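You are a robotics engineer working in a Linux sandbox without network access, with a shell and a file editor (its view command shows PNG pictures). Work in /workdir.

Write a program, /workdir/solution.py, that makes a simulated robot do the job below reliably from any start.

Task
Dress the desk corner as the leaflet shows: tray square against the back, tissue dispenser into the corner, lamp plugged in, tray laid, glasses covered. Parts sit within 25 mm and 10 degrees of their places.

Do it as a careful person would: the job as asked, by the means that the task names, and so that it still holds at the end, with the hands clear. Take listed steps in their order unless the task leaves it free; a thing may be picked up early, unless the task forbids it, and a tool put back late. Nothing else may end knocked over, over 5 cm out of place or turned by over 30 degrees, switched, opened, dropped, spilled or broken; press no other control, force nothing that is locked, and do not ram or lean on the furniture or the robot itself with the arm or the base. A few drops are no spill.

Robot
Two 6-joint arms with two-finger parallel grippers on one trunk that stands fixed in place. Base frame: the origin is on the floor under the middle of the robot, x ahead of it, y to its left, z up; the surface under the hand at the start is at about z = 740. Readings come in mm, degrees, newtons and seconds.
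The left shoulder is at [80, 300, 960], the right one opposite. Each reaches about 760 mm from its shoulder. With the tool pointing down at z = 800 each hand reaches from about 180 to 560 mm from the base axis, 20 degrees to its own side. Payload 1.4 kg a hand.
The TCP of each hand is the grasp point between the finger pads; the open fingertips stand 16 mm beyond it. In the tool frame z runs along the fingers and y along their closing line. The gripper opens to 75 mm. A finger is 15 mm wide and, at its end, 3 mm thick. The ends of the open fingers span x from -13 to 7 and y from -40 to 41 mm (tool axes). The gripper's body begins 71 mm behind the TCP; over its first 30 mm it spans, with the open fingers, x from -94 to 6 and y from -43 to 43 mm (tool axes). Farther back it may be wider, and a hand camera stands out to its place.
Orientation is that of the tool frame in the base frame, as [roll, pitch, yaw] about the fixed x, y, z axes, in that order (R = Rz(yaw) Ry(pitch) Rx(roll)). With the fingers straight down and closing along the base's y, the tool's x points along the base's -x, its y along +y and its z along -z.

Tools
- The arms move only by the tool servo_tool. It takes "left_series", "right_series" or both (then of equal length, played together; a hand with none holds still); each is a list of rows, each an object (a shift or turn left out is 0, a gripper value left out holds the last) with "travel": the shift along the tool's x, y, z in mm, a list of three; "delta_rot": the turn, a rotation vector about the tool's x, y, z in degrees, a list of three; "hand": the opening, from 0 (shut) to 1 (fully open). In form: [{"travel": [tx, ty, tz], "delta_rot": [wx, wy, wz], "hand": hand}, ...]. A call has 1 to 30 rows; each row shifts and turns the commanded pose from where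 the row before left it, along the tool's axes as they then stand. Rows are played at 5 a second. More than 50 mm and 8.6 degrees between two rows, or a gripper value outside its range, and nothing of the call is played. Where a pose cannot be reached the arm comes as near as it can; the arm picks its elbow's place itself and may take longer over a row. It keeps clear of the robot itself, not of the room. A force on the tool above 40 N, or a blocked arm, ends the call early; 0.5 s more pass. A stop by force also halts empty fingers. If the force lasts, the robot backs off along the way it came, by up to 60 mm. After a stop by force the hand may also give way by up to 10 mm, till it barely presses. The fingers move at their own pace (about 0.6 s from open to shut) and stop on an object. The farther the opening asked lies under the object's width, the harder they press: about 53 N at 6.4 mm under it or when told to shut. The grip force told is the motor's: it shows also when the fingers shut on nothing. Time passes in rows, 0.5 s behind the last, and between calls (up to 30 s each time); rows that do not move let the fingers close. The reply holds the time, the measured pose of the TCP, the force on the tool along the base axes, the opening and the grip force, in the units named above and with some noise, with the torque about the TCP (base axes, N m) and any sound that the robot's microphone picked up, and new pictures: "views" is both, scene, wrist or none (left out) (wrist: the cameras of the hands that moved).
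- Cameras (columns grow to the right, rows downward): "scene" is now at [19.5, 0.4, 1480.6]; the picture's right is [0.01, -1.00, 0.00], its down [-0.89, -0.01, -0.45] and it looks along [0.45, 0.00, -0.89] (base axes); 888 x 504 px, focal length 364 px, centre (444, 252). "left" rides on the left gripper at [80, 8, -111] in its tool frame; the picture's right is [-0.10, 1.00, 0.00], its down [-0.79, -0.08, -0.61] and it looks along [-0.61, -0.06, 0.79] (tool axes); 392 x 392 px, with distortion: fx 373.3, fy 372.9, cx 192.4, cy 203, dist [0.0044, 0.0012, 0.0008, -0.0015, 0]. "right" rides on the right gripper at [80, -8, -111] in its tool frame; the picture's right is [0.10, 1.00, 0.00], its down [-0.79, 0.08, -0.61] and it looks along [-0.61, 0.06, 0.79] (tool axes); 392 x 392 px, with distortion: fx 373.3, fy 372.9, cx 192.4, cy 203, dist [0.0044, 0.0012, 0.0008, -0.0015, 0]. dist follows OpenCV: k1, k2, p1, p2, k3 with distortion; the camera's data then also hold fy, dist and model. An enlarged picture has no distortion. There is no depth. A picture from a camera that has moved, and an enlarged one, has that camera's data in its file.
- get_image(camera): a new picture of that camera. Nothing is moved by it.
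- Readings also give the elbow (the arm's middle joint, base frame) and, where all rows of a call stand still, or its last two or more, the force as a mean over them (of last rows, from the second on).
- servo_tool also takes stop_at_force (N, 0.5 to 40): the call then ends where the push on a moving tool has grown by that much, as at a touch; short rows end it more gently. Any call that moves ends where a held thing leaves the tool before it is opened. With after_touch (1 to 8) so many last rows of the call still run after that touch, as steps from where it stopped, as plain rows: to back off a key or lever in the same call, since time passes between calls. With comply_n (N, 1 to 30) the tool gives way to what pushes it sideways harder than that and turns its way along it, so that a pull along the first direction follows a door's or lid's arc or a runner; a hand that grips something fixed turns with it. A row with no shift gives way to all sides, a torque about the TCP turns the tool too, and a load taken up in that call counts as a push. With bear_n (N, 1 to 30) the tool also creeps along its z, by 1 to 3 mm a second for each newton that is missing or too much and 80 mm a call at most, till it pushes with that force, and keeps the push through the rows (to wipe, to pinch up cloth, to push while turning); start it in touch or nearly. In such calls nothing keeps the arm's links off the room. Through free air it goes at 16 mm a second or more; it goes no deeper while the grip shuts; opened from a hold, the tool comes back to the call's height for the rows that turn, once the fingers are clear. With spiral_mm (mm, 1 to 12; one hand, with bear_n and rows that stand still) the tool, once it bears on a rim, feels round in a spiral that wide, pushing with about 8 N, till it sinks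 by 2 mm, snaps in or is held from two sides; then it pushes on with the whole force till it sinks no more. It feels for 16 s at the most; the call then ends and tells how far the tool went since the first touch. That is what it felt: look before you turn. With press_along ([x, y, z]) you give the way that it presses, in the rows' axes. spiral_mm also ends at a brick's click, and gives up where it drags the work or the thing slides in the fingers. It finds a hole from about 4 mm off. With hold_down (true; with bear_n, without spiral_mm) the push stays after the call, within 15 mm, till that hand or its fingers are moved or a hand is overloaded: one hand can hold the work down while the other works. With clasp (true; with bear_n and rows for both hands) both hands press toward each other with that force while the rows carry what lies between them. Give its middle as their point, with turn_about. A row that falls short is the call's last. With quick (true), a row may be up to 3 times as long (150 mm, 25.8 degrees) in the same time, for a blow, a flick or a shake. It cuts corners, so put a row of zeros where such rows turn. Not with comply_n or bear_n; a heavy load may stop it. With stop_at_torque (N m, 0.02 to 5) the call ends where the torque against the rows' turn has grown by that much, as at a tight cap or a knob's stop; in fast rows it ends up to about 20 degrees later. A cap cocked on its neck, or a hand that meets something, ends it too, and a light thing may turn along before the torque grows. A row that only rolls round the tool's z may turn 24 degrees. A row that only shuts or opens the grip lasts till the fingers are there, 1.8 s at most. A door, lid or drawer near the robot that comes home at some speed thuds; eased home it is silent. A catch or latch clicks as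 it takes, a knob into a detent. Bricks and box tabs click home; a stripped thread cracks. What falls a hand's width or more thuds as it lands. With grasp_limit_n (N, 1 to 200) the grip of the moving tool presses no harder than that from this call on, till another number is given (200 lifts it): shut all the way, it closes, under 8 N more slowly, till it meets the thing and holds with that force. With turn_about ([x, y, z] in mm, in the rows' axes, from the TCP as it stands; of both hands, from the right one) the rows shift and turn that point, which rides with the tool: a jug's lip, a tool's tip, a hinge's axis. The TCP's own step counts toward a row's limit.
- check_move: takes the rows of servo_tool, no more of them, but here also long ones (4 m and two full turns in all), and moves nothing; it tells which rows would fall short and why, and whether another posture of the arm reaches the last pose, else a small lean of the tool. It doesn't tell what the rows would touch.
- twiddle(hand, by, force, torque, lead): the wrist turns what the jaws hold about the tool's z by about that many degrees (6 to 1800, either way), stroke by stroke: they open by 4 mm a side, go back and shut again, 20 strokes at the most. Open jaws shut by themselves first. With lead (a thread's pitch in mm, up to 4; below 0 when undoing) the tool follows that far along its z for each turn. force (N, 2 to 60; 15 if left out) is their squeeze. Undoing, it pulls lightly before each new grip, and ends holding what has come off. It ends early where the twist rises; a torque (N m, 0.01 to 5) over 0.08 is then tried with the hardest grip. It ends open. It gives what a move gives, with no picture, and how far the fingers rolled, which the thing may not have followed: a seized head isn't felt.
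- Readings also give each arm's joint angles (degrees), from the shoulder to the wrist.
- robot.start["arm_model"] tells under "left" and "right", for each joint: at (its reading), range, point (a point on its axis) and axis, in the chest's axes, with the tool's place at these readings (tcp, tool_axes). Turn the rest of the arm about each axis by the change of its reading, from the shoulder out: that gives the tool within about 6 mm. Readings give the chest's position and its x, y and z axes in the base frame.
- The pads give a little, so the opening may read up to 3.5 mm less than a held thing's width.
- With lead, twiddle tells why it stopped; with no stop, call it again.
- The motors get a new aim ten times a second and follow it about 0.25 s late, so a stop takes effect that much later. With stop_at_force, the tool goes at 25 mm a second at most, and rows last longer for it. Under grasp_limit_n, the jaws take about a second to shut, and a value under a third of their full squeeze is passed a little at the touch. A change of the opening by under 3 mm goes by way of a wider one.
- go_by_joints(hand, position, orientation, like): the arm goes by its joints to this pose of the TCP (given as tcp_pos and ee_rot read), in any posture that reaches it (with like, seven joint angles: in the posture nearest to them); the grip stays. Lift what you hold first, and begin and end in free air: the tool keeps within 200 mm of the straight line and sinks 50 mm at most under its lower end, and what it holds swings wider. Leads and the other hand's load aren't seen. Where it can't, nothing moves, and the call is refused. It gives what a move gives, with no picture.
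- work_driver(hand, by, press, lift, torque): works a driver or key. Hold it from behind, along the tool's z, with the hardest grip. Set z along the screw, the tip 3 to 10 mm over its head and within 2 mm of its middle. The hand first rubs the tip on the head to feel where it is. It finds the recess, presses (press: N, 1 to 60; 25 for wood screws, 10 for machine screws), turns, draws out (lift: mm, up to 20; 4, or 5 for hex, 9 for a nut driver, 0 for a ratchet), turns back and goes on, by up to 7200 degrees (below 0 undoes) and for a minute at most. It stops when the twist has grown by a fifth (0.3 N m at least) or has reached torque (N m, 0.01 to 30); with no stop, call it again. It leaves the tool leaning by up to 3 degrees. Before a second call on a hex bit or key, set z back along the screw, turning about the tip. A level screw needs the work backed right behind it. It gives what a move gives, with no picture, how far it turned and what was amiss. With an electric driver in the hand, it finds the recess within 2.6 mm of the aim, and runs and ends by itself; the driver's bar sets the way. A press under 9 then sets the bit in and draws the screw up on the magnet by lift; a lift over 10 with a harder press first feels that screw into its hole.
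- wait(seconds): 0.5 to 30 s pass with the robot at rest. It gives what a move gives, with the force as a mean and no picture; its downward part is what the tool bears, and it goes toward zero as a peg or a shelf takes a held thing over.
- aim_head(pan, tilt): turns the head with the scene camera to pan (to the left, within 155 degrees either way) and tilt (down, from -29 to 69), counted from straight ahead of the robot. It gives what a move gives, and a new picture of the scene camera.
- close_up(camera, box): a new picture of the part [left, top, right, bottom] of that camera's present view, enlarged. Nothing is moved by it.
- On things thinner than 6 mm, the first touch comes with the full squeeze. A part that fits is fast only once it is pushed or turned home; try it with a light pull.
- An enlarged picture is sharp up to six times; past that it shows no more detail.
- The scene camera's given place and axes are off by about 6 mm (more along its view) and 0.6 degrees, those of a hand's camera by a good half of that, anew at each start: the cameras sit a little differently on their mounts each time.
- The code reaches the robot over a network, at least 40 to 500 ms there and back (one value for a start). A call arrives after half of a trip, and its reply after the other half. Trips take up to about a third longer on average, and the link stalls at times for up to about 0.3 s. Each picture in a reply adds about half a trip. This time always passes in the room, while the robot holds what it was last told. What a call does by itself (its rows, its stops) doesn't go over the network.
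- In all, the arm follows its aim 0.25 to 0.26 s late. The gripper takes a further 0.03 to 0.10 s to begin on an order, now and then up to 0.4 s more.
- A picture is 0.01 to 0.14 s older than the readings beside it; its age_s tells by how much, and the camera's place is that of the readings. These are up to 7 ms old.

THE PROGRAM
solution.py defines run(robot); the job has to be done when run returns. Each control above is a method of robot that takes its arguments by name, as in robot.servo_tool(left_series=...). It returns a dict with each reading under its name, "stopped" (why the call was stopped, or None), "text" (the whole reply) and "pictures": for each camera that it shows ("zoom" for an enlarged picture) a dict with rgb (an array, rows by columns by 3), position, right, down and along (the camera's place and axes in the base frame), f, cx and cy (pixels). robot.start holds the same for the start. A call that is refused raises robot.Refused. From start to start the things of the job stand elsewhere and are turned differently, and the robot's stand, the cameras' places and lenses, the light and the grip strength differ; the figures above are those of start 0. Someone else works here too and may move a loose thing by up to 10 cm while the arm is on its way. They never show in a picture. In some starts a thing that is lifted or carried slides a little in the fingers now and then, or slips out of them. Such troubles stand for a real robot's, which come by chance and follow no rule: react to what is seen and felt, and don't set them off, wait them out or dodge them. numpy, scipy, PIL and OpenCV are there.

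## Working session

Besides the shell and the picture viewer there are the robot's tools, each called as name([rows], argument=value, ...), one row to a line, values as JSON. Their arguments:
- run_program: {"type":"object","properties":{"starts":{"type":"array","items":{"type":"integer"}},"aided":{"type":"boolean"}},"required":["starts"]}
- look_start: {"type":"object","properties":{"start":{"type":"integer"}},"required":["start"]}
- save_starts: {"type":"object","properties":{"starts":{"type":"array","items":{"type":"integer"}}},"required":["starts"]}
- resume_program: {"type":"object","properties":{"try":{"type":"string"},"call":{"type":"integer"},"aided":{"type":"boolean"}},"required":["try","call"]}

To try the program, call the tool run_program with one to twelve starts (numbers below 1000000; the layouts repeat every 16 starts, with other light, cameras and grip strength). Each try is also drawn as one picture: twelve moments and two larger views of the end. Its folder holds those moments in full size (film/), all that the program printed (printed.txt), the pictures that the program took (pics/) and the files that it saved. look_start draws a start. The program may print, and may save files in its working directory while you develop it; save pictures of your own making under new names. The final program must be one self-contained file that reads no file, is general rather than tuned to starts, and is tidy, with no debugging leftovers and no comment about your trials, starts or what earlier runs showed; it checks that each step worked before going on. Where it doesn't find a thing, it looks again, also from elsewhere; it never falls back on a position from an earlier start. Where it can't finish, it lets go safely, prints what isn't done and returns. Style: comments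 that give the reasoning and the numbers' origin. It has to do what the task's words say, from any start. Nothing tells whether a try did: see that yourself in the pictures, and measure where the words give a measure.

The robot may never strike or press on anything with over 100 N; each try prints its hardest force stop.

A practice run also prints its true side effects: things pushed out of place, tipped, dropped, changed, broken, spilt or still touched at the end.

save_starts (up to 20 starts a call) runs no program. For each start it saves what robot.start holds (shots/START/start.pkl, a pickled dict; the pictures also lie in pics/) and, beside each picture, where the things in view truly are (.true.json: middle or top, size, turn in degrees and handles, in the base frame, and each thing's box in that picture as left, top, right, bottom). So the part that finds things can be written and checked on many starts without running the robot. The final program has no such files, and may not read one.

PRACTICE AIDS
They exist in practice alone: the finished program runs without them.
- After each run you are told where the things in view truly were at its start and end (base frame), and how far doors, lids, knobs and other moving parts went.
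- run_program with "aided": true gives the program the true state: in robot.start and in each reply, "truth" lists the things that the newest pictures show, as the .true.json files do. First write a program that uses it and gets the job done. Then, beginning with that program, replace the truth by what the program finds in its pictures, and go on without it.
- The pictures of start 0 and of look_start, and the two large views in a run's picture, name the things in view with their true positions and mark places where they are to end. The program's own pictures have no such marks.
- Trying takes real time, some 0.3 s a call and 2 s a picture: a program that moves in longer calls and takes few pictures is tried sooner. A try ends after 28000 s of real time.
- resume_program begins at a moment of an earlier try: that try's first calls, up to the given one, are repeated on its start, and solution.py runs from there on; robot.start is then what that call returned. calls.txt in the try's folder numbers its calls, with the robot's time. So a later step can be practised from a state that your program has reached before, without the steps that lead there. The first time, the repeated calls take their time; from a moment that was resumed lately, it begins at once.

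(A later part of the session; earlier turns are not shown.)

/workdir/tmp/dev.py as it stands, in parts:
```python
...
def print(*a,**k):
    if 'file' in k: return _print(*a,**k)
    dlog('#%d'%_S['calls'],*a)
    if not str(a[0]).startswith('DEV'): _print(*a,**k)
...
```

```bash
cd /workdir && cat src/f_desk.py src/g_plan.py; cat tmp/dev.py; cat tmp/build.py tmp/ed.py tmp/x0.py
```

```text
# ---------------------------------------------------------------------------
# What is known of the desk
# ---------------------------------------------------------------------------
class Sighting:
    """A thing's outline fitted to a picture near a trial pose, and how far the picture bears it out."""

    def __init__(self, view, thing, guess):
        self.T, self.guess = guess.T, guess
        poses = facing(view, thing, self.T[None])
        samples = thing.samples[view.sees(apply(poses[0], thing.samples[:, :3]), guess.hulls)]
        weight = np.abs(samples[:, 4]).sum()
        self.visible = weight / np.abs(thing.samples[:, 4]).sum()
        self.colour = colour_scores(view, samples, poses)[0] / max(weight, 0.1)
        self.merit = (self.colour + guess.share) * math.sqrt(self.visible)
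        self.in_sight = self.visible > 0.3 and guess.seen >= 15
        # True sightings reach 0.7 or more in both measures; look-alikes fail in at least one.
        self.holds = self.in_sight and min(self.colour, guess.share) > 0.45 and self.colour + guess.share > 1.25
        # From low down the colour samples miss, but an outline that stays put tells enough.
        self.stays = self.holds or guess.seen >= 12 and guess.share > 0.7


def facing(view, thing, poses):
    """The poses, turned toward the eye if the thing is round."""
    if thing.period:
        return poses
    eye = apply(inv(poses), view.eye)
    return poses @ turn(2, np.arctan2(eye[:, 1], eye[:, 0]))


class Desk:
    def __init__(self, robot):
        self.robot = robot
        self.corner, self.leaflet, self.tray, self.dispenser = Corner(), Leaflet(), Tray(), Dispenser()
        self.lamp, self.remote = Lamp(), Remote()
        self.bottles, self.tumblers, self.covers = [Bottle(), Bottle()], [Tumbler(), Tumbler()], [Cover(), Cover()]
        # The most distinct things are sought first, so that they can't be taken for the others.
        self.loose = [self.tray, self.dispenser, *self.bottles, self.lamp, *self.covers, self.remote, *self.tumblers]
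        self.plain, self.given_scene_pose, self.scene_pose, self.wood = None, None, None, {}

    def known(self, *without):
        return [t for t in [self.corner, self.leaflet] + self.loose if t.T is not None and t not in without]

    def solids(self, *without):
        return [solid for thing in self.known(*without) for solid in thing.solids_at(thing.T)]

    def hulls(self, *without):
        return [ROBOT_BODY.hull] + [hull for thing in self.known(*without) for hull in thing.hulls()]

    def places(self, step, margin=0):
        """Points all over the desk top; before the corner is found, all over the arms' range."""
        if self.corner.T is None:
            return grid(np.arange(250, 850, step), np.arange(-450, 550, step), [DESK_Z])
        x0, x1, y0, y1 = np.array(DESK_AREA) + (margin, -margin, margin, -margin)
        return apply(self.corner.T, grid(np.arange(x0, x1, step), np.arange(y0, y1, step), [0]))

    def floor(self, places):
        """The height at which something stands at these places: on the tray or on the desk."""
        if self.tray.T is None:
            return np.full(len(places), DESK_Z)
        return DESK_Z + Tray.FLOOR * (Tray.bulk.at(self.tray.T).distance(places * (1, 1, 0) + (DESK_Z + 9) * UP) < 0)

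    def find_wood(self, view, camera):
        """Take the wood's colour from the warmer half of the bare desk; if little shows, from before."""
        points = self.places(12, 20)
        points = points[view.sees(points, self.hulls()) & (self.floor(points) == DESK_Z)]
        if len(points) > 30 or camera not in self.wood:
            shades = sample(view.shade, view.project(points)) if len(points) > 30 else view.shade.reshape(-1, 3)
            self.wood[camera] = np.median(shades[shades[:, 1] >= np.median(shades[:, 1])], axis=0)
        view.wood = self.wood[camera]

    def sighting(self, view, thing, T, doubt):
        """Fit the thing's outline, starting from T, which may be off by doubt."""
        guess = thing.guess(T, doubt, self.hulls(thing))
        reach = np.clip(1.5 * doubt * view.f / norm(T[:3, 3] - view.eye), 4, 20)
        fit_outlines(view, Guess(view.T, np.zeros(6)), np.eye(4), [guess], (reach, 0.7 * reach, 0.4 * reach + 2, 3, 2.5))
        return Sighting(view, thing, guess)

    def search(self, view, thing):
        """Look for the thing all over the picture; returns the best sighting that holds, if any."""
        places = self.places(thing.step)
        if thing is not self.tray:
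            places[:, 2] = self.floor(places)
        point, colour = thing.anchor
        near = cv2.dilate(view.colour(colour), np.ones((3, 3)))
        places = places[sample(near, view.project(places + point[2] * UP), cv2.BORDER_CONSTANT) > 0]
        places = places[view.sees(places + point[2] * UP, self.hulls(thing))]
        places = places[gaps(self.solids(thing), places[:, None] + 12 * UP, 0) > 8]
        trials = [facing(view, thing, standing(*places.T, yaw) @ shift(-point[0], -point[1])) for yaw in thing.yaws]
        scores = np.array([colour_scores(view, thing.samples, poses) for poses in trials])
        which, scores, found = scores.argmax(0), scores.max(0) / np.abs(thing.samples[:, 4]).sum(), []
        while len(scores) and scores.max() > 0.1 and len(found) < 4 * len(thing.variants):
            k = scores.argmax()
            found += [self.sighting(view, thing, trials[which[k]][k] @ turn(2, variant), 2 * thing.step)
                      for variant in thing.variants]
            scores[norm(places - places[k]) < 5 * thing.step] = -1
        found += [self.sighting(view, thing, home, 6) for home in thing.homes
                  if not any(norm(home[:3, 3] - other.T[:3, 3]) < 30 for other in self.known(thing, self.tray))]
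        self.candidates = found  # DEV
        return max((s for s in found if s.holds), key=lambda s: s.merit, default=None)

    def scene_view(self):
        """The scene camera's picture at twice its size, put together from four close-ups."""
        plain = self.plain = self.plain or self.robot.get_image(camera="scene")["pictures"]["scene"]
        height, width = plain["rgb"].shape[:2]
        whole = dict(plain, rgb=np.zeros((2 * height, 2 * width, 3), np.uint8),
                     f=2 * plain["f"], cx=2 * plain["cx"], cy=2 * plain["cy"])
        for left, top in grid((0, width // 2), (0, height // 2)).tolist():
            part = self.robot.close_up(camera="scene", box=[left, top, left + width // 2, top + height // 2])
            part = part["pictures"]["zoom"]
            scale = whole["f"] / part["f"]
            to_whole = np.array([[scale, 0, whole["cx"] - 0.5 - scale * (part["cx"] - 0.5)],
                                 [0, scale, whole["cy"] - 0.5 - scale * (part["cy"] - 0.5)]])
            cv2.warpAffine(part["rgb"], to_whole, (2 * width, 2 * height), whole["rgb"], cv2.INTER_NEAREST,
                           cv2.BORDER_TRANSPARENT)
        view = View(whole)
        if self.scene_pose is not None:
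            view.T = self.scene_pose
        self.find_wood(view, "scene")
        return view

    def calibrate_scene(self, view):
        """Fit the scene camera's pose to the robot's own front edge and to everything known."""
        def front_edge(_):
            sides = [line((135, y, 860), (160, y, 860), (0, -y, 0), DARK, 6) for y in (-430, 430)]
            front = [line((162, -430, 860), (162, 430, 860), (-1, 0, 0), kind, 40) for kind in (DARK, COOL)]
            return np.vstack(sides + front)

        things = [thing for thing in self.known() if thing is not self.leaflet]
        camera = Guess(self.given_scene_pose, [5, 5, 7] + [0.6 * DEG] * 3)
        camera.u = np.linalg.solve(camera.root, twist_of(inv(camera.base) @ view.T))
        guesses = [thing.guess(thing.T, 15, self.hulls(thing)) for thing in things]
        fit_outlines(view, camera, np.eye(4), guesses + [Guess(np.eye(4), [0.5, 0.5, 0.5, 0, 0, 0], front_edge)],
                     (20, 14, 10, 6, 4, 3, 2.5) if len(things) == 1 else (4, 3, 2.5))
        self.scene_pose = view.T
        for thing, guess in zip(things, guesses):
            thing.T = guess.T

    def update(self, view, doubt):
        """Check each thing where it is believed to be, then search for those that are missing."""
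        for thing in self.known(self.corner):
            sighting = self.sighting(view, thing, thing.T, max(thing.doubt, 3))
            if sighting.holds:
                thing.T, thing.doubt = sighting.T, doubt
            elif sighting.visible > 0.6:
                thing.T = None
        self.seek_missing(view, doubt)

    def seek_missing(self, view, doubt):
        for thing in [self.leaflet] + self.loose:
            if thing.T is None:
                sighting = self.search(view, thing)
                if sighting:
                    thing.T, thing.doubt = sighting.T, doubt

    def survey(self):
        """Look over the desk with the scene camera; the arms must be out of its sight."""
        view = self.scene_view()
        if self.scene_pose is None:
            self.given_scene_pose = view.T
            sighting = self.search(view, self.corner)
            if sighting is None:
                raise Trouble("the socket is not in sight")
            self.corner.T = sighting.T
            self.calibrate_scene(view)
            self.find_wood(view, "scene")
            self.seek_missing(view, 1.0)
            self.calibrate_scene(view)
        self.update(view, 1.0)
        return view

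    def glance(self, arm):
        """Look with the hand camera, which corrects the hand's pose and the things in sight.

        Returns the view and a sighting for each thing that should show in it.
        """
        view = arm.view()
        self.find_wood(view, arm.side)
        sightings = {arm.held: self.look_at_load(view, arm)} if arm.held else {}

        def fresh(things):
            return [thing.guess(thing.T, max(thing.doubt, 0.5), self.hulls(thing)) for thing in things]

        things = self.known(arm.held, self.leaflet)
        parts = [guess.edges_in(view) for guess in fresh(things)]
        things, E = [thing for thing, part in zip(things, parts) if len(part) > 5], np.vstack(parts)
        if not things:
            return view, sightings
        # How far off the edges may show, as an angle: from the hand's turns and from its shifts.
        root = arm.guess().root
        spread = norm(root[3:]).max() + norm(root[:3]).max() / np.median(norm(E[:, :3] - view.eye))
        reach = np.clip(2 * spread * view.f, 6, 16)
        starts = [view.T] + (rough_aims(view, E, min(2 * spread, 8 * DEG), 3) if spread > 1.3 * DEG else [])
        fits = []
        for start in starts:
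            hand, guesses = arm.guess(), fresh(things)
            hand.u = np.linalg.solve(hand.root, twist_of(inv(hand.base) @ start @ inv(arm.mount)))
            agreed = fit_outlines(view, hand, arm.mount, guesses, (reach, 0.8 * reach, 0.5 * reach + 1, 4, 3, 2.5))
            fits.append((agreed - hand.u @ hand.u, hand, guesses))
        _, hand, guesses = max(fits, key=lambda fit: fit[0])
        view.T = hand.T @ arm.mount
        self.last_hand = hand  # DEV
        if hand.share > 0.45 and hand.seen > 20:
            arm.learn(hand)
        for thing, guess in zip(things, guesses):
            sightings[thing] = Sighting(view, thing, guess)
            if sightings[thing].stays and thing is not self.corner:
                thing.T, thing.doubt = guess.T, 1.0
        return view, sightings

    def look_at_load(self, view, arm):
        """See how the held thing lies in the fingers."""
        thing, tool = arm.held, arm.T
        pinch = inv(thing.T) @ standing(*apply(tool, PINCH), heading_of(tool))
        axes = pinch[:3, :3]
        rates = np.block([[axes, np.cross(pinch[:3, 3], axes.T).T], [np.zeros((3, 3)), axes]])
        guess = Guess(thing.T, rates * thing.play, thing.outline, self.hulls(thing))
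        fit_outlines(view, Guess(view.T, np.zeros(6)), np.eye(4), [guess], (24, 16, 11, 7, 4, 3, 2.5))
        if guess.share > 0.5:
            arm.hold, thing.T = inv(tool) @ guess.T, guess.T
        return Sighting(view, thing, guess)


# ---------------------------------------------------------------------------
# Planning
# ---------------------------------------------------------------------------
LIFT = 35.0  # a load is raised this far straight up, which clears the tray's rim


def polar(side, T):
    """A pose as the arm finds it natural: azimuth, radius, height, and the hand's turn, lean and cant."""
    x, y, z = T[:3, 3] - (60, 300 * SIDES[side], 0)
    azimuth, cant = math.atan2(y, x), math.asin(T[2, 1])
    ahead, _, up = (turn(0, -cant) @ turn(2, -heading_of(T)) @ T)[:3, 2]
    return np.array([azimuth, math.hypot(x, y), z, wrap(heading_of(T) - azimuth), math.atan2(ahead, -up), cant])


def from_polar(side, c):
    azimuth, radius, z, turned, lean, cant = np.moveaxis(c, -1, 0)
    return hand_pose(60 + radius * np.cos(azimuth), 300 * SIDES[side] + radius * np.sin(azimuth), z,
                     azimuth + turned, lean, cant)


def shortfall(value, wanted, scale):
    """A cost that grows with the square of what a value lacks."""
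    return (np.maximum(wanted - value, 0) / scale) ** 2


def plan_route(arm, goal, solids):
    """Postures along a smooth arch from here to the goal: clear of everything, yet no higher than needed."""
    ends = np.array([polar(arm.side, arm.T), polar(arm.side, goal)])
    t, k = np.linspace(0, 1, 41), np.arange(8)
    bezier = np.array([math.comb(7, i) for i in k]) * t[:, None] ** k * (1 - t[:, None]) ** (7 - k)
    q, slack = arm.postures(from_polar(arm.side, ends))
    gap = arm.clearance(q, arm.width, solids, True)
    if slack[1] < -2 * DEG or gap[1] < 0:
        raise Trouble(f"the {arm.side} arm can't get there")
    # Near its ends a route may be as tight as they are.
    least_gap = np.minimum(14, np.minimum(gap[0] + 80 * t, gap[1] + 80 * (1 - t)) - 2)
    least_slack = min(slack.min() - 0.5 * DEG, 2 * DEG)

    def judge(controls):
        curves = bezier @ controls
        q, slack = arm.postures(from_polar(arm.side, curves))
        gap = arm.clearance(q.reshape(-1, 6), arm.width, solids, True).reshape(slack.shape)
        steps = np.abs(np.diff(q, axis=1)).max(-1)
        faults = (np.maximum(least_gap - gap, 0).sum(1) + np.maximum(least_slack - slack, 0).sum(1) / DEG
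                  + np.maximum(steps - 25 * DEG, 0).sum(1) / DEG)
        cost = shortfall(gap, 30, 5).mean(1) + shortfall(slack, 8 * DEG, 3 * DEG).mean(1) + steps.sum(1)
        if arm.held:  # a load is best kept low and upright
            cost += curves[..., 2].mean(1) / 25 + np.abs(curves[..., 4:] - ends[1, 4:]).sum(2).mean(1) / (8 * DEG)
        return cost + 100 * (faults > 0) + faults, faults

    controls = []
    for rise, back, lean in np.vstack([grid((0, 45, 100, 190), (-40, 0, 70, 150), [0]), grid((100, 190), (0, 70), [0.3])]):
        inner = ends + (0, -back, 0, 0, lean, 0)
        inner[:, 2] = ends[:, 2].max() + rise
        controls.append([ends[0], *np.repeat(inner, 3, 0), ends[1]])
    controls, random = np.array(controls), np.random.default_rng(0)
    for attempt in range(60):  # the best arches are bent at random till one is clear, and with a load a bit longer
        cost, faults = judge(controls)
        order = cost.argsort()
        if faults[order[0]] == 0 and attempt >= (6 if arm.held else 0):
            return arm.postures(from_polar(arm.side, bezier @ controls[order[0]]), 2)[0]
        controls = controls[order[np.arange(24) % 3]]
        bends = np.cumsum(random.normal(size=(21, 6, 6)), 1) * random.random((21, 1, 1)) * (0.12, 35, 35, 0.15, 0.1, 0)
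        bends[::2] = bends[::2, ::-1]
        controls[3:, 1:-1] += bends
        controls[:, :, 2] = np.maximum(controls[:, :, 2], ends[:, 2].min())
    raise Trouble(f"no clear way for the {arm.side} arm")


def plan_approach(arm, T, point, solids):
    """A pose from which the open hand can go straight to T, and in which its camera shows the point."""
    behind = unit(np.cross(UP, T[:3, 1]))  # the way lies between the fingers, so they stay astride the thing
    slant, length = grid(np.arange(-20, 71, 10) * DEG, (45, 70, 100)).T[..., None]
    offsets = length * (np.cos(slant) * np.cross(T[:3, 1], behind) + np.sin(slant) * behind)
    poses = shift(*np.moveaxis(offsets[:, None] * np.array([0.25, 0.5, 0.75, 1])[:, None], -1, 0)) @ T
    q, slack = arm.postures(poses)
    gap = arm.clearance(q.reshape(-1, 6), arm.width, solids).reshape(slack.shape)
    _, down, ahead = apply(inv(poses[:, -1] @ arm.mount), point).T
    cost = (shortfall(gap, 25, 6).max(1) + shortfall(slack, 6 * DEG, 2 * DEG).max(1) + shortfall(offsets[:, 2], 80, 25)
            + shortfall(np.arctan2(down, ahead), -13 * DEG, 4 * DEG))  # the picture ends 28 degrees above its middle
    return poses[cost.argmin(), -1]


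def grasp_costs(arm, thing, grasps, places, solids, step=15 * DEG):
    """What each grasp costs at each place, infinite if it can't be done, and the turn of a round thing for it."""
    turns = np.arange(0, 2 * math.pi, step) if thing.period == 0 else np.zeros(1)
    poses = (places[:, None] @ turn(2, turns))[:, :, None] @ np.array([grasp.T for grasp in grasps])
    in_reach, costs = joints_for(arm.side, poses)[1] > -17 * DEG, np.full(poses.shape[:3], np.inf)
    openings = np.array([max(grasp.opening, grasp.size) for grasp in grasps])
    for opening in np.unique(openings):
        chosen = in_reach & (openings == opening)
        if chosen.any():
            q, slack = arm.postures(poses[chosen])
            if thing.lifted:
                slack = np.minimum(slack, joints_for(arm.side, shift(0, 0, LIFT) @ tool_at(arm.side, q))[1])
            gap = arm.clearance(q, opening, solids)
            cost = shortfall(gap, 22, 7) + shortfall(slack, 14 * DEG, 6 * DEG) + 0.3 * q[:, 5] ** 2
            costs[chosen] = np.where((gap > 3) & (slack > 2 * DEG), cost, np.inf)
    return costs.min(1) + [grasp.penalty for grasp in grasps], turns[costs.argmin(1)]


def stopovers(desk, thing, keep_out):
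    """Poses in which the thing can stand free and in the scene camera's sight, and a cost for each."""
    places = desk.places(45, 55)
    places = places[(places[:, 0] > 230) & (norm((places - thing.T[:3, 3])[:, :2]) < 600)]
    places[:, 2] = desk.floor(places)
    yaws = np.arange(0, thing.period or 0.1, 30 * DEG) + yaw_of(thing.T)
    poses = standing(*places.T[..., None], yaws).reshape(-1, 4, 4)
    skins = apply(poses, thing.skin)
    gap = gaps(desk.solids(thing) + keep_out, skins, 0)
    hidden = np.any([hull.hides(desk.scene_pose[:3, 3], skins[:, ::4].reshape(-1, 3)) for hull in desk.hulls(thing)], 0)
    free = (gap > 18) & (hidden.reshape(len(poses), -1).mean(1) < 0.15)
    for home in thing.homes:  # nothing is to come to its place before its turn
        free &= norm((poses - home)[:, :2, 3]) > 45
    cost = shortfall(gap, FAR, 15) + norm((poses - thing.T)[:, :2, 3]) / 300 + (poses[:, 2, 3] > DESK_Z)
    return poses[free], cost[free]


class Move:
    """One arm takes a thing with a grasp and sets it down; the turns are those of a round thing."""

    def __init__(self, cost, arm, thing, grasp, take_turn, place, final):
        self.cost, self.arm, self.thing, self.grasp = cost, arm, thing, grasp
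        self.take_turn, self.place, self.final = take_turn, place, final


def plan_move(desk, arms, thing, goals, keep_out=()):
    """The first move of the cheapest way to a goal, or aside if there are no goals; None if there is no way.

    Where no grasp suits both ends, the thing is set down on the way and taken anew, by either hand.
    """
    hop, solids, ends, moves = 5.0, desk.solids(thing), {}, []  # hop: the cost of setting it down once more
    for arm in arms:
        costs, turns = ends[arm] = grasp_costs(arm, thing, thing.grasps, np.array([thing.T] + goals), solids)
        if goals:
            costs[1:, [not grasp.final for grasp in thing.grasps]] = np.inf
            k, g = np.unravel_index((costs[0] + costs[1:]).argmin(), costs[1:].shape)
            moves.append(Move(costs[0, g] + costs[k + 1, g], arm, thing, thing.grasps[g], turns[0, g],
                              goals[k] @ turn(2, turns[k + 1, g]), True))
    if min([move.cost for move in moves], default=np.inf) > hop + 2:
        places, extra = stopovers(desk, thing, list(keep_out))
        tables = {}
        for arm in arms:
            costs = ends[arm][0]
            rankings = [costs[0], costs[1:].min(0, initial=np.inf), [grasp.penalty for grasp in thing.grasps]]
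            useful = np.unique([np.argsort(ranking)[:5] for ranking in rankings])
            tables[arm] = useful, *grasp_costs(arm, thing, [thing.grasps[g] for g in useful], places, solids, 30 * DEG)
        onward = np.zeros(len(places))  # what it costs to get on from each stopover, by one move or by two
        if goals:
            once = np.min([(costs + ends[arm][0][1:, useful].min(0)).min(1)
                           for arm, (useful, costs, _) in tables.items()], 0) + hop
            twice = np.min([(costs + (costs + (extra + once)[:, None]).min(0)).min(1)
                            for _, costs, _ in tables.values()], 0) + hop
            onward = np.minimum(once, twice)
        for arm, (useful, costs, turns) in tables.items():
            total = ends[arm][0][0, useful] + costs + (extra + onward)[:, None]
            k, g = np.unravel_index(total.argmin(), total.shape)
            moves.append(Move(total[k, g], arm, thing, thing.grasps[useful[g]], ends[arm][1][0, useful[g]],
                              places[k] @ turn(2, turns[k, g]), False))
    return min((move for move in moves if move.cost < np.inf), key=lambda move: move.cost, default=None)


def plan_slide(desk):
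    """Poses along which the tray can slide home, turning close by the back board, and what is in its way."""
    tray, corner = desk.tray, desk.corner.T
    start = inv(corner) @ tray.T
    (x, y), yaw = start[:2, 3], yaw_of(start)
    rim = rounded(133.5, 164, 24, 9, ANY, 15)[:, :3]
    beside = [t for t in desk.known(tray, desk.corner) if desk.floor(t.T[None, :3, 3])[0] == DESK_Z and t.T[2, 3] < 760]
    t, ways = np.linspace(0, 1, 31), []
    for turned in [a for a in (wrap(-yaw, math.pi) + k * math.pi for k in (-1, 0, 1)) if abs(a) < 115 * DEG]:
        for swerve in (0, -20, 20, -45, 45, -75, 75):
            yaws = yaw + turned * np.clip((t - 0.1) / 0.7, 0, 1)
            ys = np.interp(t, (0, 0.1, 0.35, 0.6, 0.85), (y, y, y / 2 + swerve, y / 2 + swerve, 0))
            # It keeps 15 mm from the board while it turns, as it slews a little in the grip.
            limit = -apply(turn(2, yaws), rim)[..., 0].max(1) - np.interp(t, (0, 0.1, 0.85, 1), (0, 15, 15, 0))
            xs = np.minimum(np.interp(t, (0.1, 0.85), (x, -133.5)), limit)
            xs[0] = x
            poses = corner @ standing(xs, ys, 0, yaws)
            rims = apply(poses, rim)
            found = {thing: gaps(thing.solids_at(thing.T), rims, 0) for thing in beside}
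            blockers = [thing for thing, gap in found.items() if gap.min() < min(10, gap[0] - 2)]
            cost = (10 * len(blockers) + sum(shortfall(gap.min(), 25, 10) for thing, gap in found.items()
                                             if thing not in blockers)
                    + 3 * (desk.dispenser in blockers) + abs(swerve) / 30 + abs(turned))
            ways.append((cost, poses, blockers))
    return min(ways, key=lambda way: way[0])[1:]
# ---- dev harness
import pickle as _pk, time as _tm, os as _os, traceback as _tb
np.set_printoptions(linewidth=200,suppress=True,precision=1)
_NAMES={'tray':'guest tray','tissue dispenser':'tissue dispenser','bottle':'mini water bottle','lamp':'plug-in lamp','cover':'glass cover','remote':'television handset','tumbler':'small tumbler'}
_S={'n':0,'truth':[], 'calls':0}
_LOG=open('dev.txt','w')
def dlog(*a): print(*a,file=_LOG,flush=True)
_print=print
def print(*a,**k):
    if 'file' in k: return _print(*a,**k)
    dlog('#%d'%_S['calls'],*a)
    if not str(a[0]).startswith('DEV'): _print(*a,**k)
class _Spy:
    def __init__(s,r): s._r=r; s.start=r.start; s.Refused=r.Refused
    def __getattr__(s,name):
        f=getattr(s._r,name)
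        def g(**k):
            _S['calls']+=1
            r=f(**k)
            if r.get('truth'): _S['truth']=r['truth']
            _S['reply']=r
            odd=[l for l in r.get('text','').splitlines() if not l.startswith(('left_','right_','chest','head','time','taken','left joints allow','right joints allow','truth'))]
            if (odd and name!='close_up') or r.get('stopped'): dlog('#%d'%_S['calls'],'REPLY',name,'|'.join(odd)[:300])
            return r
        return g
def _terr(t):
    tr=[x for x in _S['truth'] if x['name']==_NAMES.get(t.name)]
    if not tr or t.T is None: return ''
    mid=apply(t.T,(1.6 if t.name=='lamp' else 0,0,(t.skin[:,2].max())/2))
    x=min(tr,key=lambda x:norm(np.array(x['centre'])-mid))
    s='(%.0f,%.0f,%.0f'%tuple(mid-x['centre'])
    if t.period: s+=',%.0fd'%(wrap(yaw_of(t.T)-(x['yaw']+(0 if t.name.startswith('tis') else 90))*DEG,t.period)/DEG)
    return s+(' tilt%d'%x['tilt'] if x.get('tilt') else '')+')'
def _draw(v,desk,things,k=1):
    im=cv2.resize(v.rgb,None,fx=k,fy=k,interpolation=cv2.INTER_CUBIC)
    for t in things:
        if t.T is None: continue
        for u in (v.project(t.guess(t.T,1,desk.hulls(t)).edges_in(v)[:,:3])+.5)*k-.5: cv2.circle(im,(int(u[0]*16),int(u[1]*16)),16,(255,0,0),-1,cv2.LINE_AA,4)
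    return im
def _state(desk): return [(t.name,None if t.T is None else t.T.copy(),t.doubt) for t in [desk.corner,desk.leaflet]+desk.loose]
def _armstate(arm,desk): return dict({k:getattr(arm,k) for k in('side','errors','covariance','hold','q','mount','reading','width','aim','load')},held=desk.loose.index(arm.held) if arm.held else None,grasp=arm.held.grasps.index(arm.grasp) if arm.held else None)
_g=Desk.glance
def _glance(self,arm,*a,**k):
    n=_S['n']=_S['n']+1; before=_state(self); ab=_armstate(arm,self); T0=arm.T; self.last_hand=None
    view,S=_g(self,arm,*a,**k); h=self.last_hand; d=twist_of(inv(T0)@arm.T)
    _pk.dump(dict(pic=_S['reply'].get('pictures',{}).get(arm.side),reply={k:v for k,v in _S['reply'].items() if k not in('pictures','truth')},state=before,after=_state(self),arm=ab,truth=_S['truth'],wood=dict(self.wood)),open('g%03d.pkl'%n,'wb'))
    cv2.imwrite('g%03d.jpg'%n,_draw(view,self,self.known(),1.5)[...,::-1])
    dlog('#%d'%_S['calls'],'g%03d'%n,arm.side[0],arm.T[:3,3].round(),'d',d[:3],d[3:]/DEG,'n%d sh%.2f u%.1f'%(h.seen,h.share,norm(h.u)) if h else '',*['%s%s:%.1f/%.1f/%.1f%s'%('*' if t is arm.held else '',t.name[:3],s.colour,s.guess.share,s.visible,_terr(t) if s.stays else 'X'+_terr(t)) for t,s in S.items() if s.visible>.3 or s.guess.seen>12 or t is arm.held])
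    return view,S
Desk.glance=_glance
_snd=Arm.send
_MOV=[]
def _send(self,poses,*a,**k):
    q0,c0=self.q,joints_for(self.side,self.aim)[0]
    try: return _snd(self,poses,*a,**k)
    finally: _MOV.append(dict(n=_S['calls'],side=self.side,q0=q0,c0=c0,c=joints_for(self.side,poses)[0],q=self.q,held=self.held and self.held.name,k=k))
Arm.send=_send
_s=Desk.survey
def _survey(self,*a,**k):
    n=_S['n']=_S['n']+1; before=_state(self); tr=[]; oc=self.robot.close_up
    def cu(**k):
        r=oc(**k); tr.extend(r.get('truth') or []); return r
    self.robot.__dict__['close_up']=cu
    try: view=_s(self,*a,**k)
    finally: del self.robot.__dict__['close_up']
    _S['truth']=tr
    _pk.dump(dict(rgb=view.rgb,f=view.f,centre=view.centre,T=view.T,state=before,after=_state(self),truth=tr,wood=dict(self.wood)),open('s%03d.pkl'%n,'wb'))
    cv2.imwrite('s%03d.jpg'%n,_draw(view,self,self.known())[100:850,100:1676,::-1])
    dlog('#%d'%_S['calls'],'s%03d'%n,*['%s%s'%(t.name[:3],'MISSING' if t.T is None else _terr(t) or '-') for t in self.loose])
    return view
Desk.survey=_survey
if 'run' in globals():
    _run=run
    def run(robot):
        t=_tm.process_time()
        try: _run(_Spy(robot))
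        except Exception: print(_tb.format_exc()[-1500:])
        _pk.dump(_MOV,open('mov.pkl','wb')); print('calls',_S['calls'],'cpu %.0f'%(_tm.process_time()-t))
import sys,glob
src=''.join(open(f).read() for f in sorted(glob.glob('/workdir/src/[a-z]_*.py')))
for extra in sys.argv[1:]: src+='\n'+open(extra).read()
open('/workdir/solution.py','w').write(src)
compile(src,'solution.py','exec')
def sub(path,*pairs):
    s=open(path).read()
    for a,b in zip(pairs[::2],pairs[1::2]):
        assert s.count(a)==1,(path,s.count(a),a[:70]); s=s.replace(a,b)
    open(path,'w').write(s)
def cut(path,start,end,new):
    s=open(path).read(); assert s.count(start)==1,(path,s.count(start),start); i=s.index(start); j=s.index(end,i+len(start)) if end else len(s)
    open(path,'w').write(s[:i]+new+s[j:])
def _restore(robot,path):
    G=_pk.load(open(path,'rb')); r=robot.wait(seconds=.5); robot.start=r
    job=Job(robot); d=job.desk
    for t,(n,T,doubt) in zip([d.corner,d.leaflet]+d.loose,G['state']): t.T,t.doubt=T,doubt
    d.wood=G['wood']; a=[a for a in job.arms if a.side==G['arm']['side']][0]
    a.__dict__.update(G['arm'])
    if a.held is not None: a.held=d.loose[a.held]; a.grasp=a.held.grasps[a.grasp]
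    job.list_steps()
    return job,a
```

```bash
cd /workdir && for r in runs/021_start0 runs/021_start3; do grep -E 'tips|REPLY|tray|slide' $r/dev.txt | grep -v -E '^#[0-9]+ [gs][0-9]{3} ' | cut -c1-220; echo; done; python3 -c "
import pickle,glob
G=pickle.load(open(sorted(glob.glob('runs/021_start0/g*.pkl'))[30],'rb'))
print(list(G['reply'].keys())); print(G['reply']['text'][:1500])"
```

```text
#46 DEV slide right 31 68 [ -1.  157.5  20. ]
#56 DEV took tray 13.3 [-0.4 -1.3  0. ]
#60 DEV tray [ -1.7 -15.2  -0.    0.    0.    0.4]
#64 DEV tray [ 0.9 -6.7  0.   0.   0.   0.3]
#65 DEV tray [-1.2 -6.8  0.   0.   0.  -0.8]
#134 DEV tips [-1.5 -0.2 -0.2] 0.5 (-1,1,0,-0d tilt90)
#135 DEV tips [0.9 1.2 0.5] 2.5 (-2,1,-0,0d tilt90)
#136 DEV tips [ 2.5  2.3 -0.1] 5.0 (-2,2,-1,0d tilt91)
#137 DEV tips [2.6 1.6 0.6] 3.0 (-2,2,-0,0d tilt90)
#139 DEV tips [ 5.3  1.4 -0.1] 3.0 (-3,1,-0,1d tilt91)
#140 DEV tips [6.5 2.4 0. ] 5.0 (-2,2,-1,1d tilt91)
#141 DEV tips [ 8.   3.8 -0.8] 9.0 (-2,4,-1,1d tilt90)
#142 DEV tips [ 8.6  5.2 -1.7] 13.0 (-2,5,-2,1d tilt90)
#143 REPLY servo_tool heard: snap
#143 DEV tips [11.9  6.  -2.2] 16.0 (-3,6,-3,1d tilt90)
#144 DEV tips [12.3  6.6 -3.1] 19.0 (-3,6,-4,1d tilt90)
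#145 DEV tips [12.   7.8 -3.4] 22.0 (-3,8,-4,1d tilt90)
#146 DEV tips [12.2  8.4 -4.2] 25.0 (-3,8,-5,1d tilt90)
#147 DEV tips [12.5 -0.7  1.3] 0.5 (-2,-1,1,0d tilt90)
#148 DEV tips [12.4 -2.8  1.5] 3.0 (-3,-3,1,-0d tilt90)
#313 DEV slide right 31 16 [127.  -42.7  19.7]
#324 DEV took tray 13.5 [-0.6 -0.4  1.2]
#328 DEV tray [ 1.3 -5.5  0.   0.   0.   0.4]
#329 DEV tray [-1.9 -9.1  0.   0.   0.   1. ]

#45 DEV slide right 31 2 [127.  -1.  20.]
#56 DEV took tray 13.1 [-0.6 -0.1  0.6]
#60 DEV tray [-3.6  5.6 -0.   0.   0.  -0.2]
#63 DEV tray [-1.1  1.7 -0.   0.   0.   0.2]
#64 DEV tray [-1.8  3.1 -0.   0.   0.   0.1]
#130 DEV tips [-2.7  0.2 -2.6] 0.5 (-3,-2,1,1d tilt90)
#131 DEV tips [-3.   0.9 -3.5] 2.5 (-3,-1,1,1d tilt90)
#132 DEV tips [-3.4  1.3 -3.7] 5.0 (-3,-1,1,1d tilt90)
#133 DEV tips [-3.4  0.6 -2.1] 3.0 (-3,-1,1,1d tilt90)
#135 DEV tips [0.8 0.8 0.4] 3.0 (-4,-1,0,0d tilt91)
#136 DEV tips [2.3 1.9 0. ] 5.0 (-4,-0,0,0d tilt91)
#145 DEV tips [-0.8  0.6  0.9] 0.5 (-3,-1,0,1d tilt90)
#146 DEV tips [1.2 1.9 0.4] 2.5 (-3,-0,-0,0d tilt91)
#147 DEV tips [ 2.5  2.7 -0.3] 5.0 (-3,0,0,1d tilt91)
#148 DEV tips [2.8 2.1 0.1] 3.0 (-3,-0,-0,0d tilt91)
#150 DEV tips [ 6.3  2.  -0.1] 3.0 (-4,-0,0,1d tilt92)
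#151 DEV tips [ 6.9  3.2 -0.5] 5.0 (-3,1,-0,1d tilt91)
#152 DEV tips [ 7.5  4.1 -1.4] 9.0 (-3,2,-2,1d tilt91)
#153 DEV tips [ 7.9  5.4 -2.6] 13.0 (-4,3,-3,1d tilt91)
#154 REPLY servo_tool heard: snap
#154 DEV tips [11.4  5.8 -2.8] 16.0 (-4,3,-3,1d tilt91)
#155 DEV tips [11.1  6.9 -4. ] 19.0 (-5,4,-4,1d tilt91)
#156 REPLY servo_tool stops so far: 1|stopped in row 11 (left hand): the arm was blocked; the commanded pose is now the measured one
#157 REPLY servo_tool stops so far: 1
#158 REPLY servo_tool stops so far: 1
#159 REPLY servo_tool stops so far: 2, the hardest at 40 N|stopped in row 9 (left hand): the force on the tool passed its limit at 40 N (the readings are from after the stop); the commanded pose is now the measured one

['stopped', 'text', 'time_s', 'left_tcp_pos', 'left_ee_rot', 'left_wrist_force', 'left_mean force', 'left_wrist_torque', 'left_grip_width', 'left_grasp_force', 'left_joint angles', 'left_elbow', 'right_tcp_pos', 'right_ee_rot', 'right_wrist_force', 'right_mean force', 'right_wrist_torque', 'right_grip_width', 'right_grasp_force', 'right_joint angles', 'right_elbow', "right joints allow a turn about the tool's z of", 'chest position', 'chest axes', 'head pan, tilt']
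time_s: 424.1
left_tcp_pos: [-56.2, 501.7, 1057.6]
left_ee_rot: [180.0, 14.9, -60.2]
left_wrist_force: [-0.1, -0.3, -0.1]
left_mean force: [0.08, 0.23, -0.03]
left_wrist_torque: [-0.01, 0.02, 0.02]
left_grip_width: 62.1
left_grasp_force: 0.0
left_joint angles: [-120.0, -9.9, 0.0, 94.9, 80.1, 90.0, -0.1]
left_elbow: [73.2, 277.9, 1220.1]
right_tcp_pos: [373.2, -480.8, 869.2]
right_ee_rot: [177.4, 24.4, 152.8]
right_wrist_force: [-2.8, 1.5, 0.1]
right_mean force: [-2.28, 0.79, 0.0]
right_wrist_torque: [0.02, 0.06, 0.02]
right_grip_width: 74.9
right_grasp_force: 0.0
right_joint angles: [-31.6, 12.5, 0.0, 117.5, 25.8, 85.6, -4.0]
right_elbow: [125.9, -339.9, 1218.2]
right joints allow a turn about the tool's z of: [120.0, -120.0]
chest position: [-0.0, -0.0, 960.0]
chest axes: [[1.0, 0.0, 0.0], [0.0, 1.0, 0.0], [0.0, 0.0, 1.0]]
head pan, tilt: [0.0, 60.1]
```

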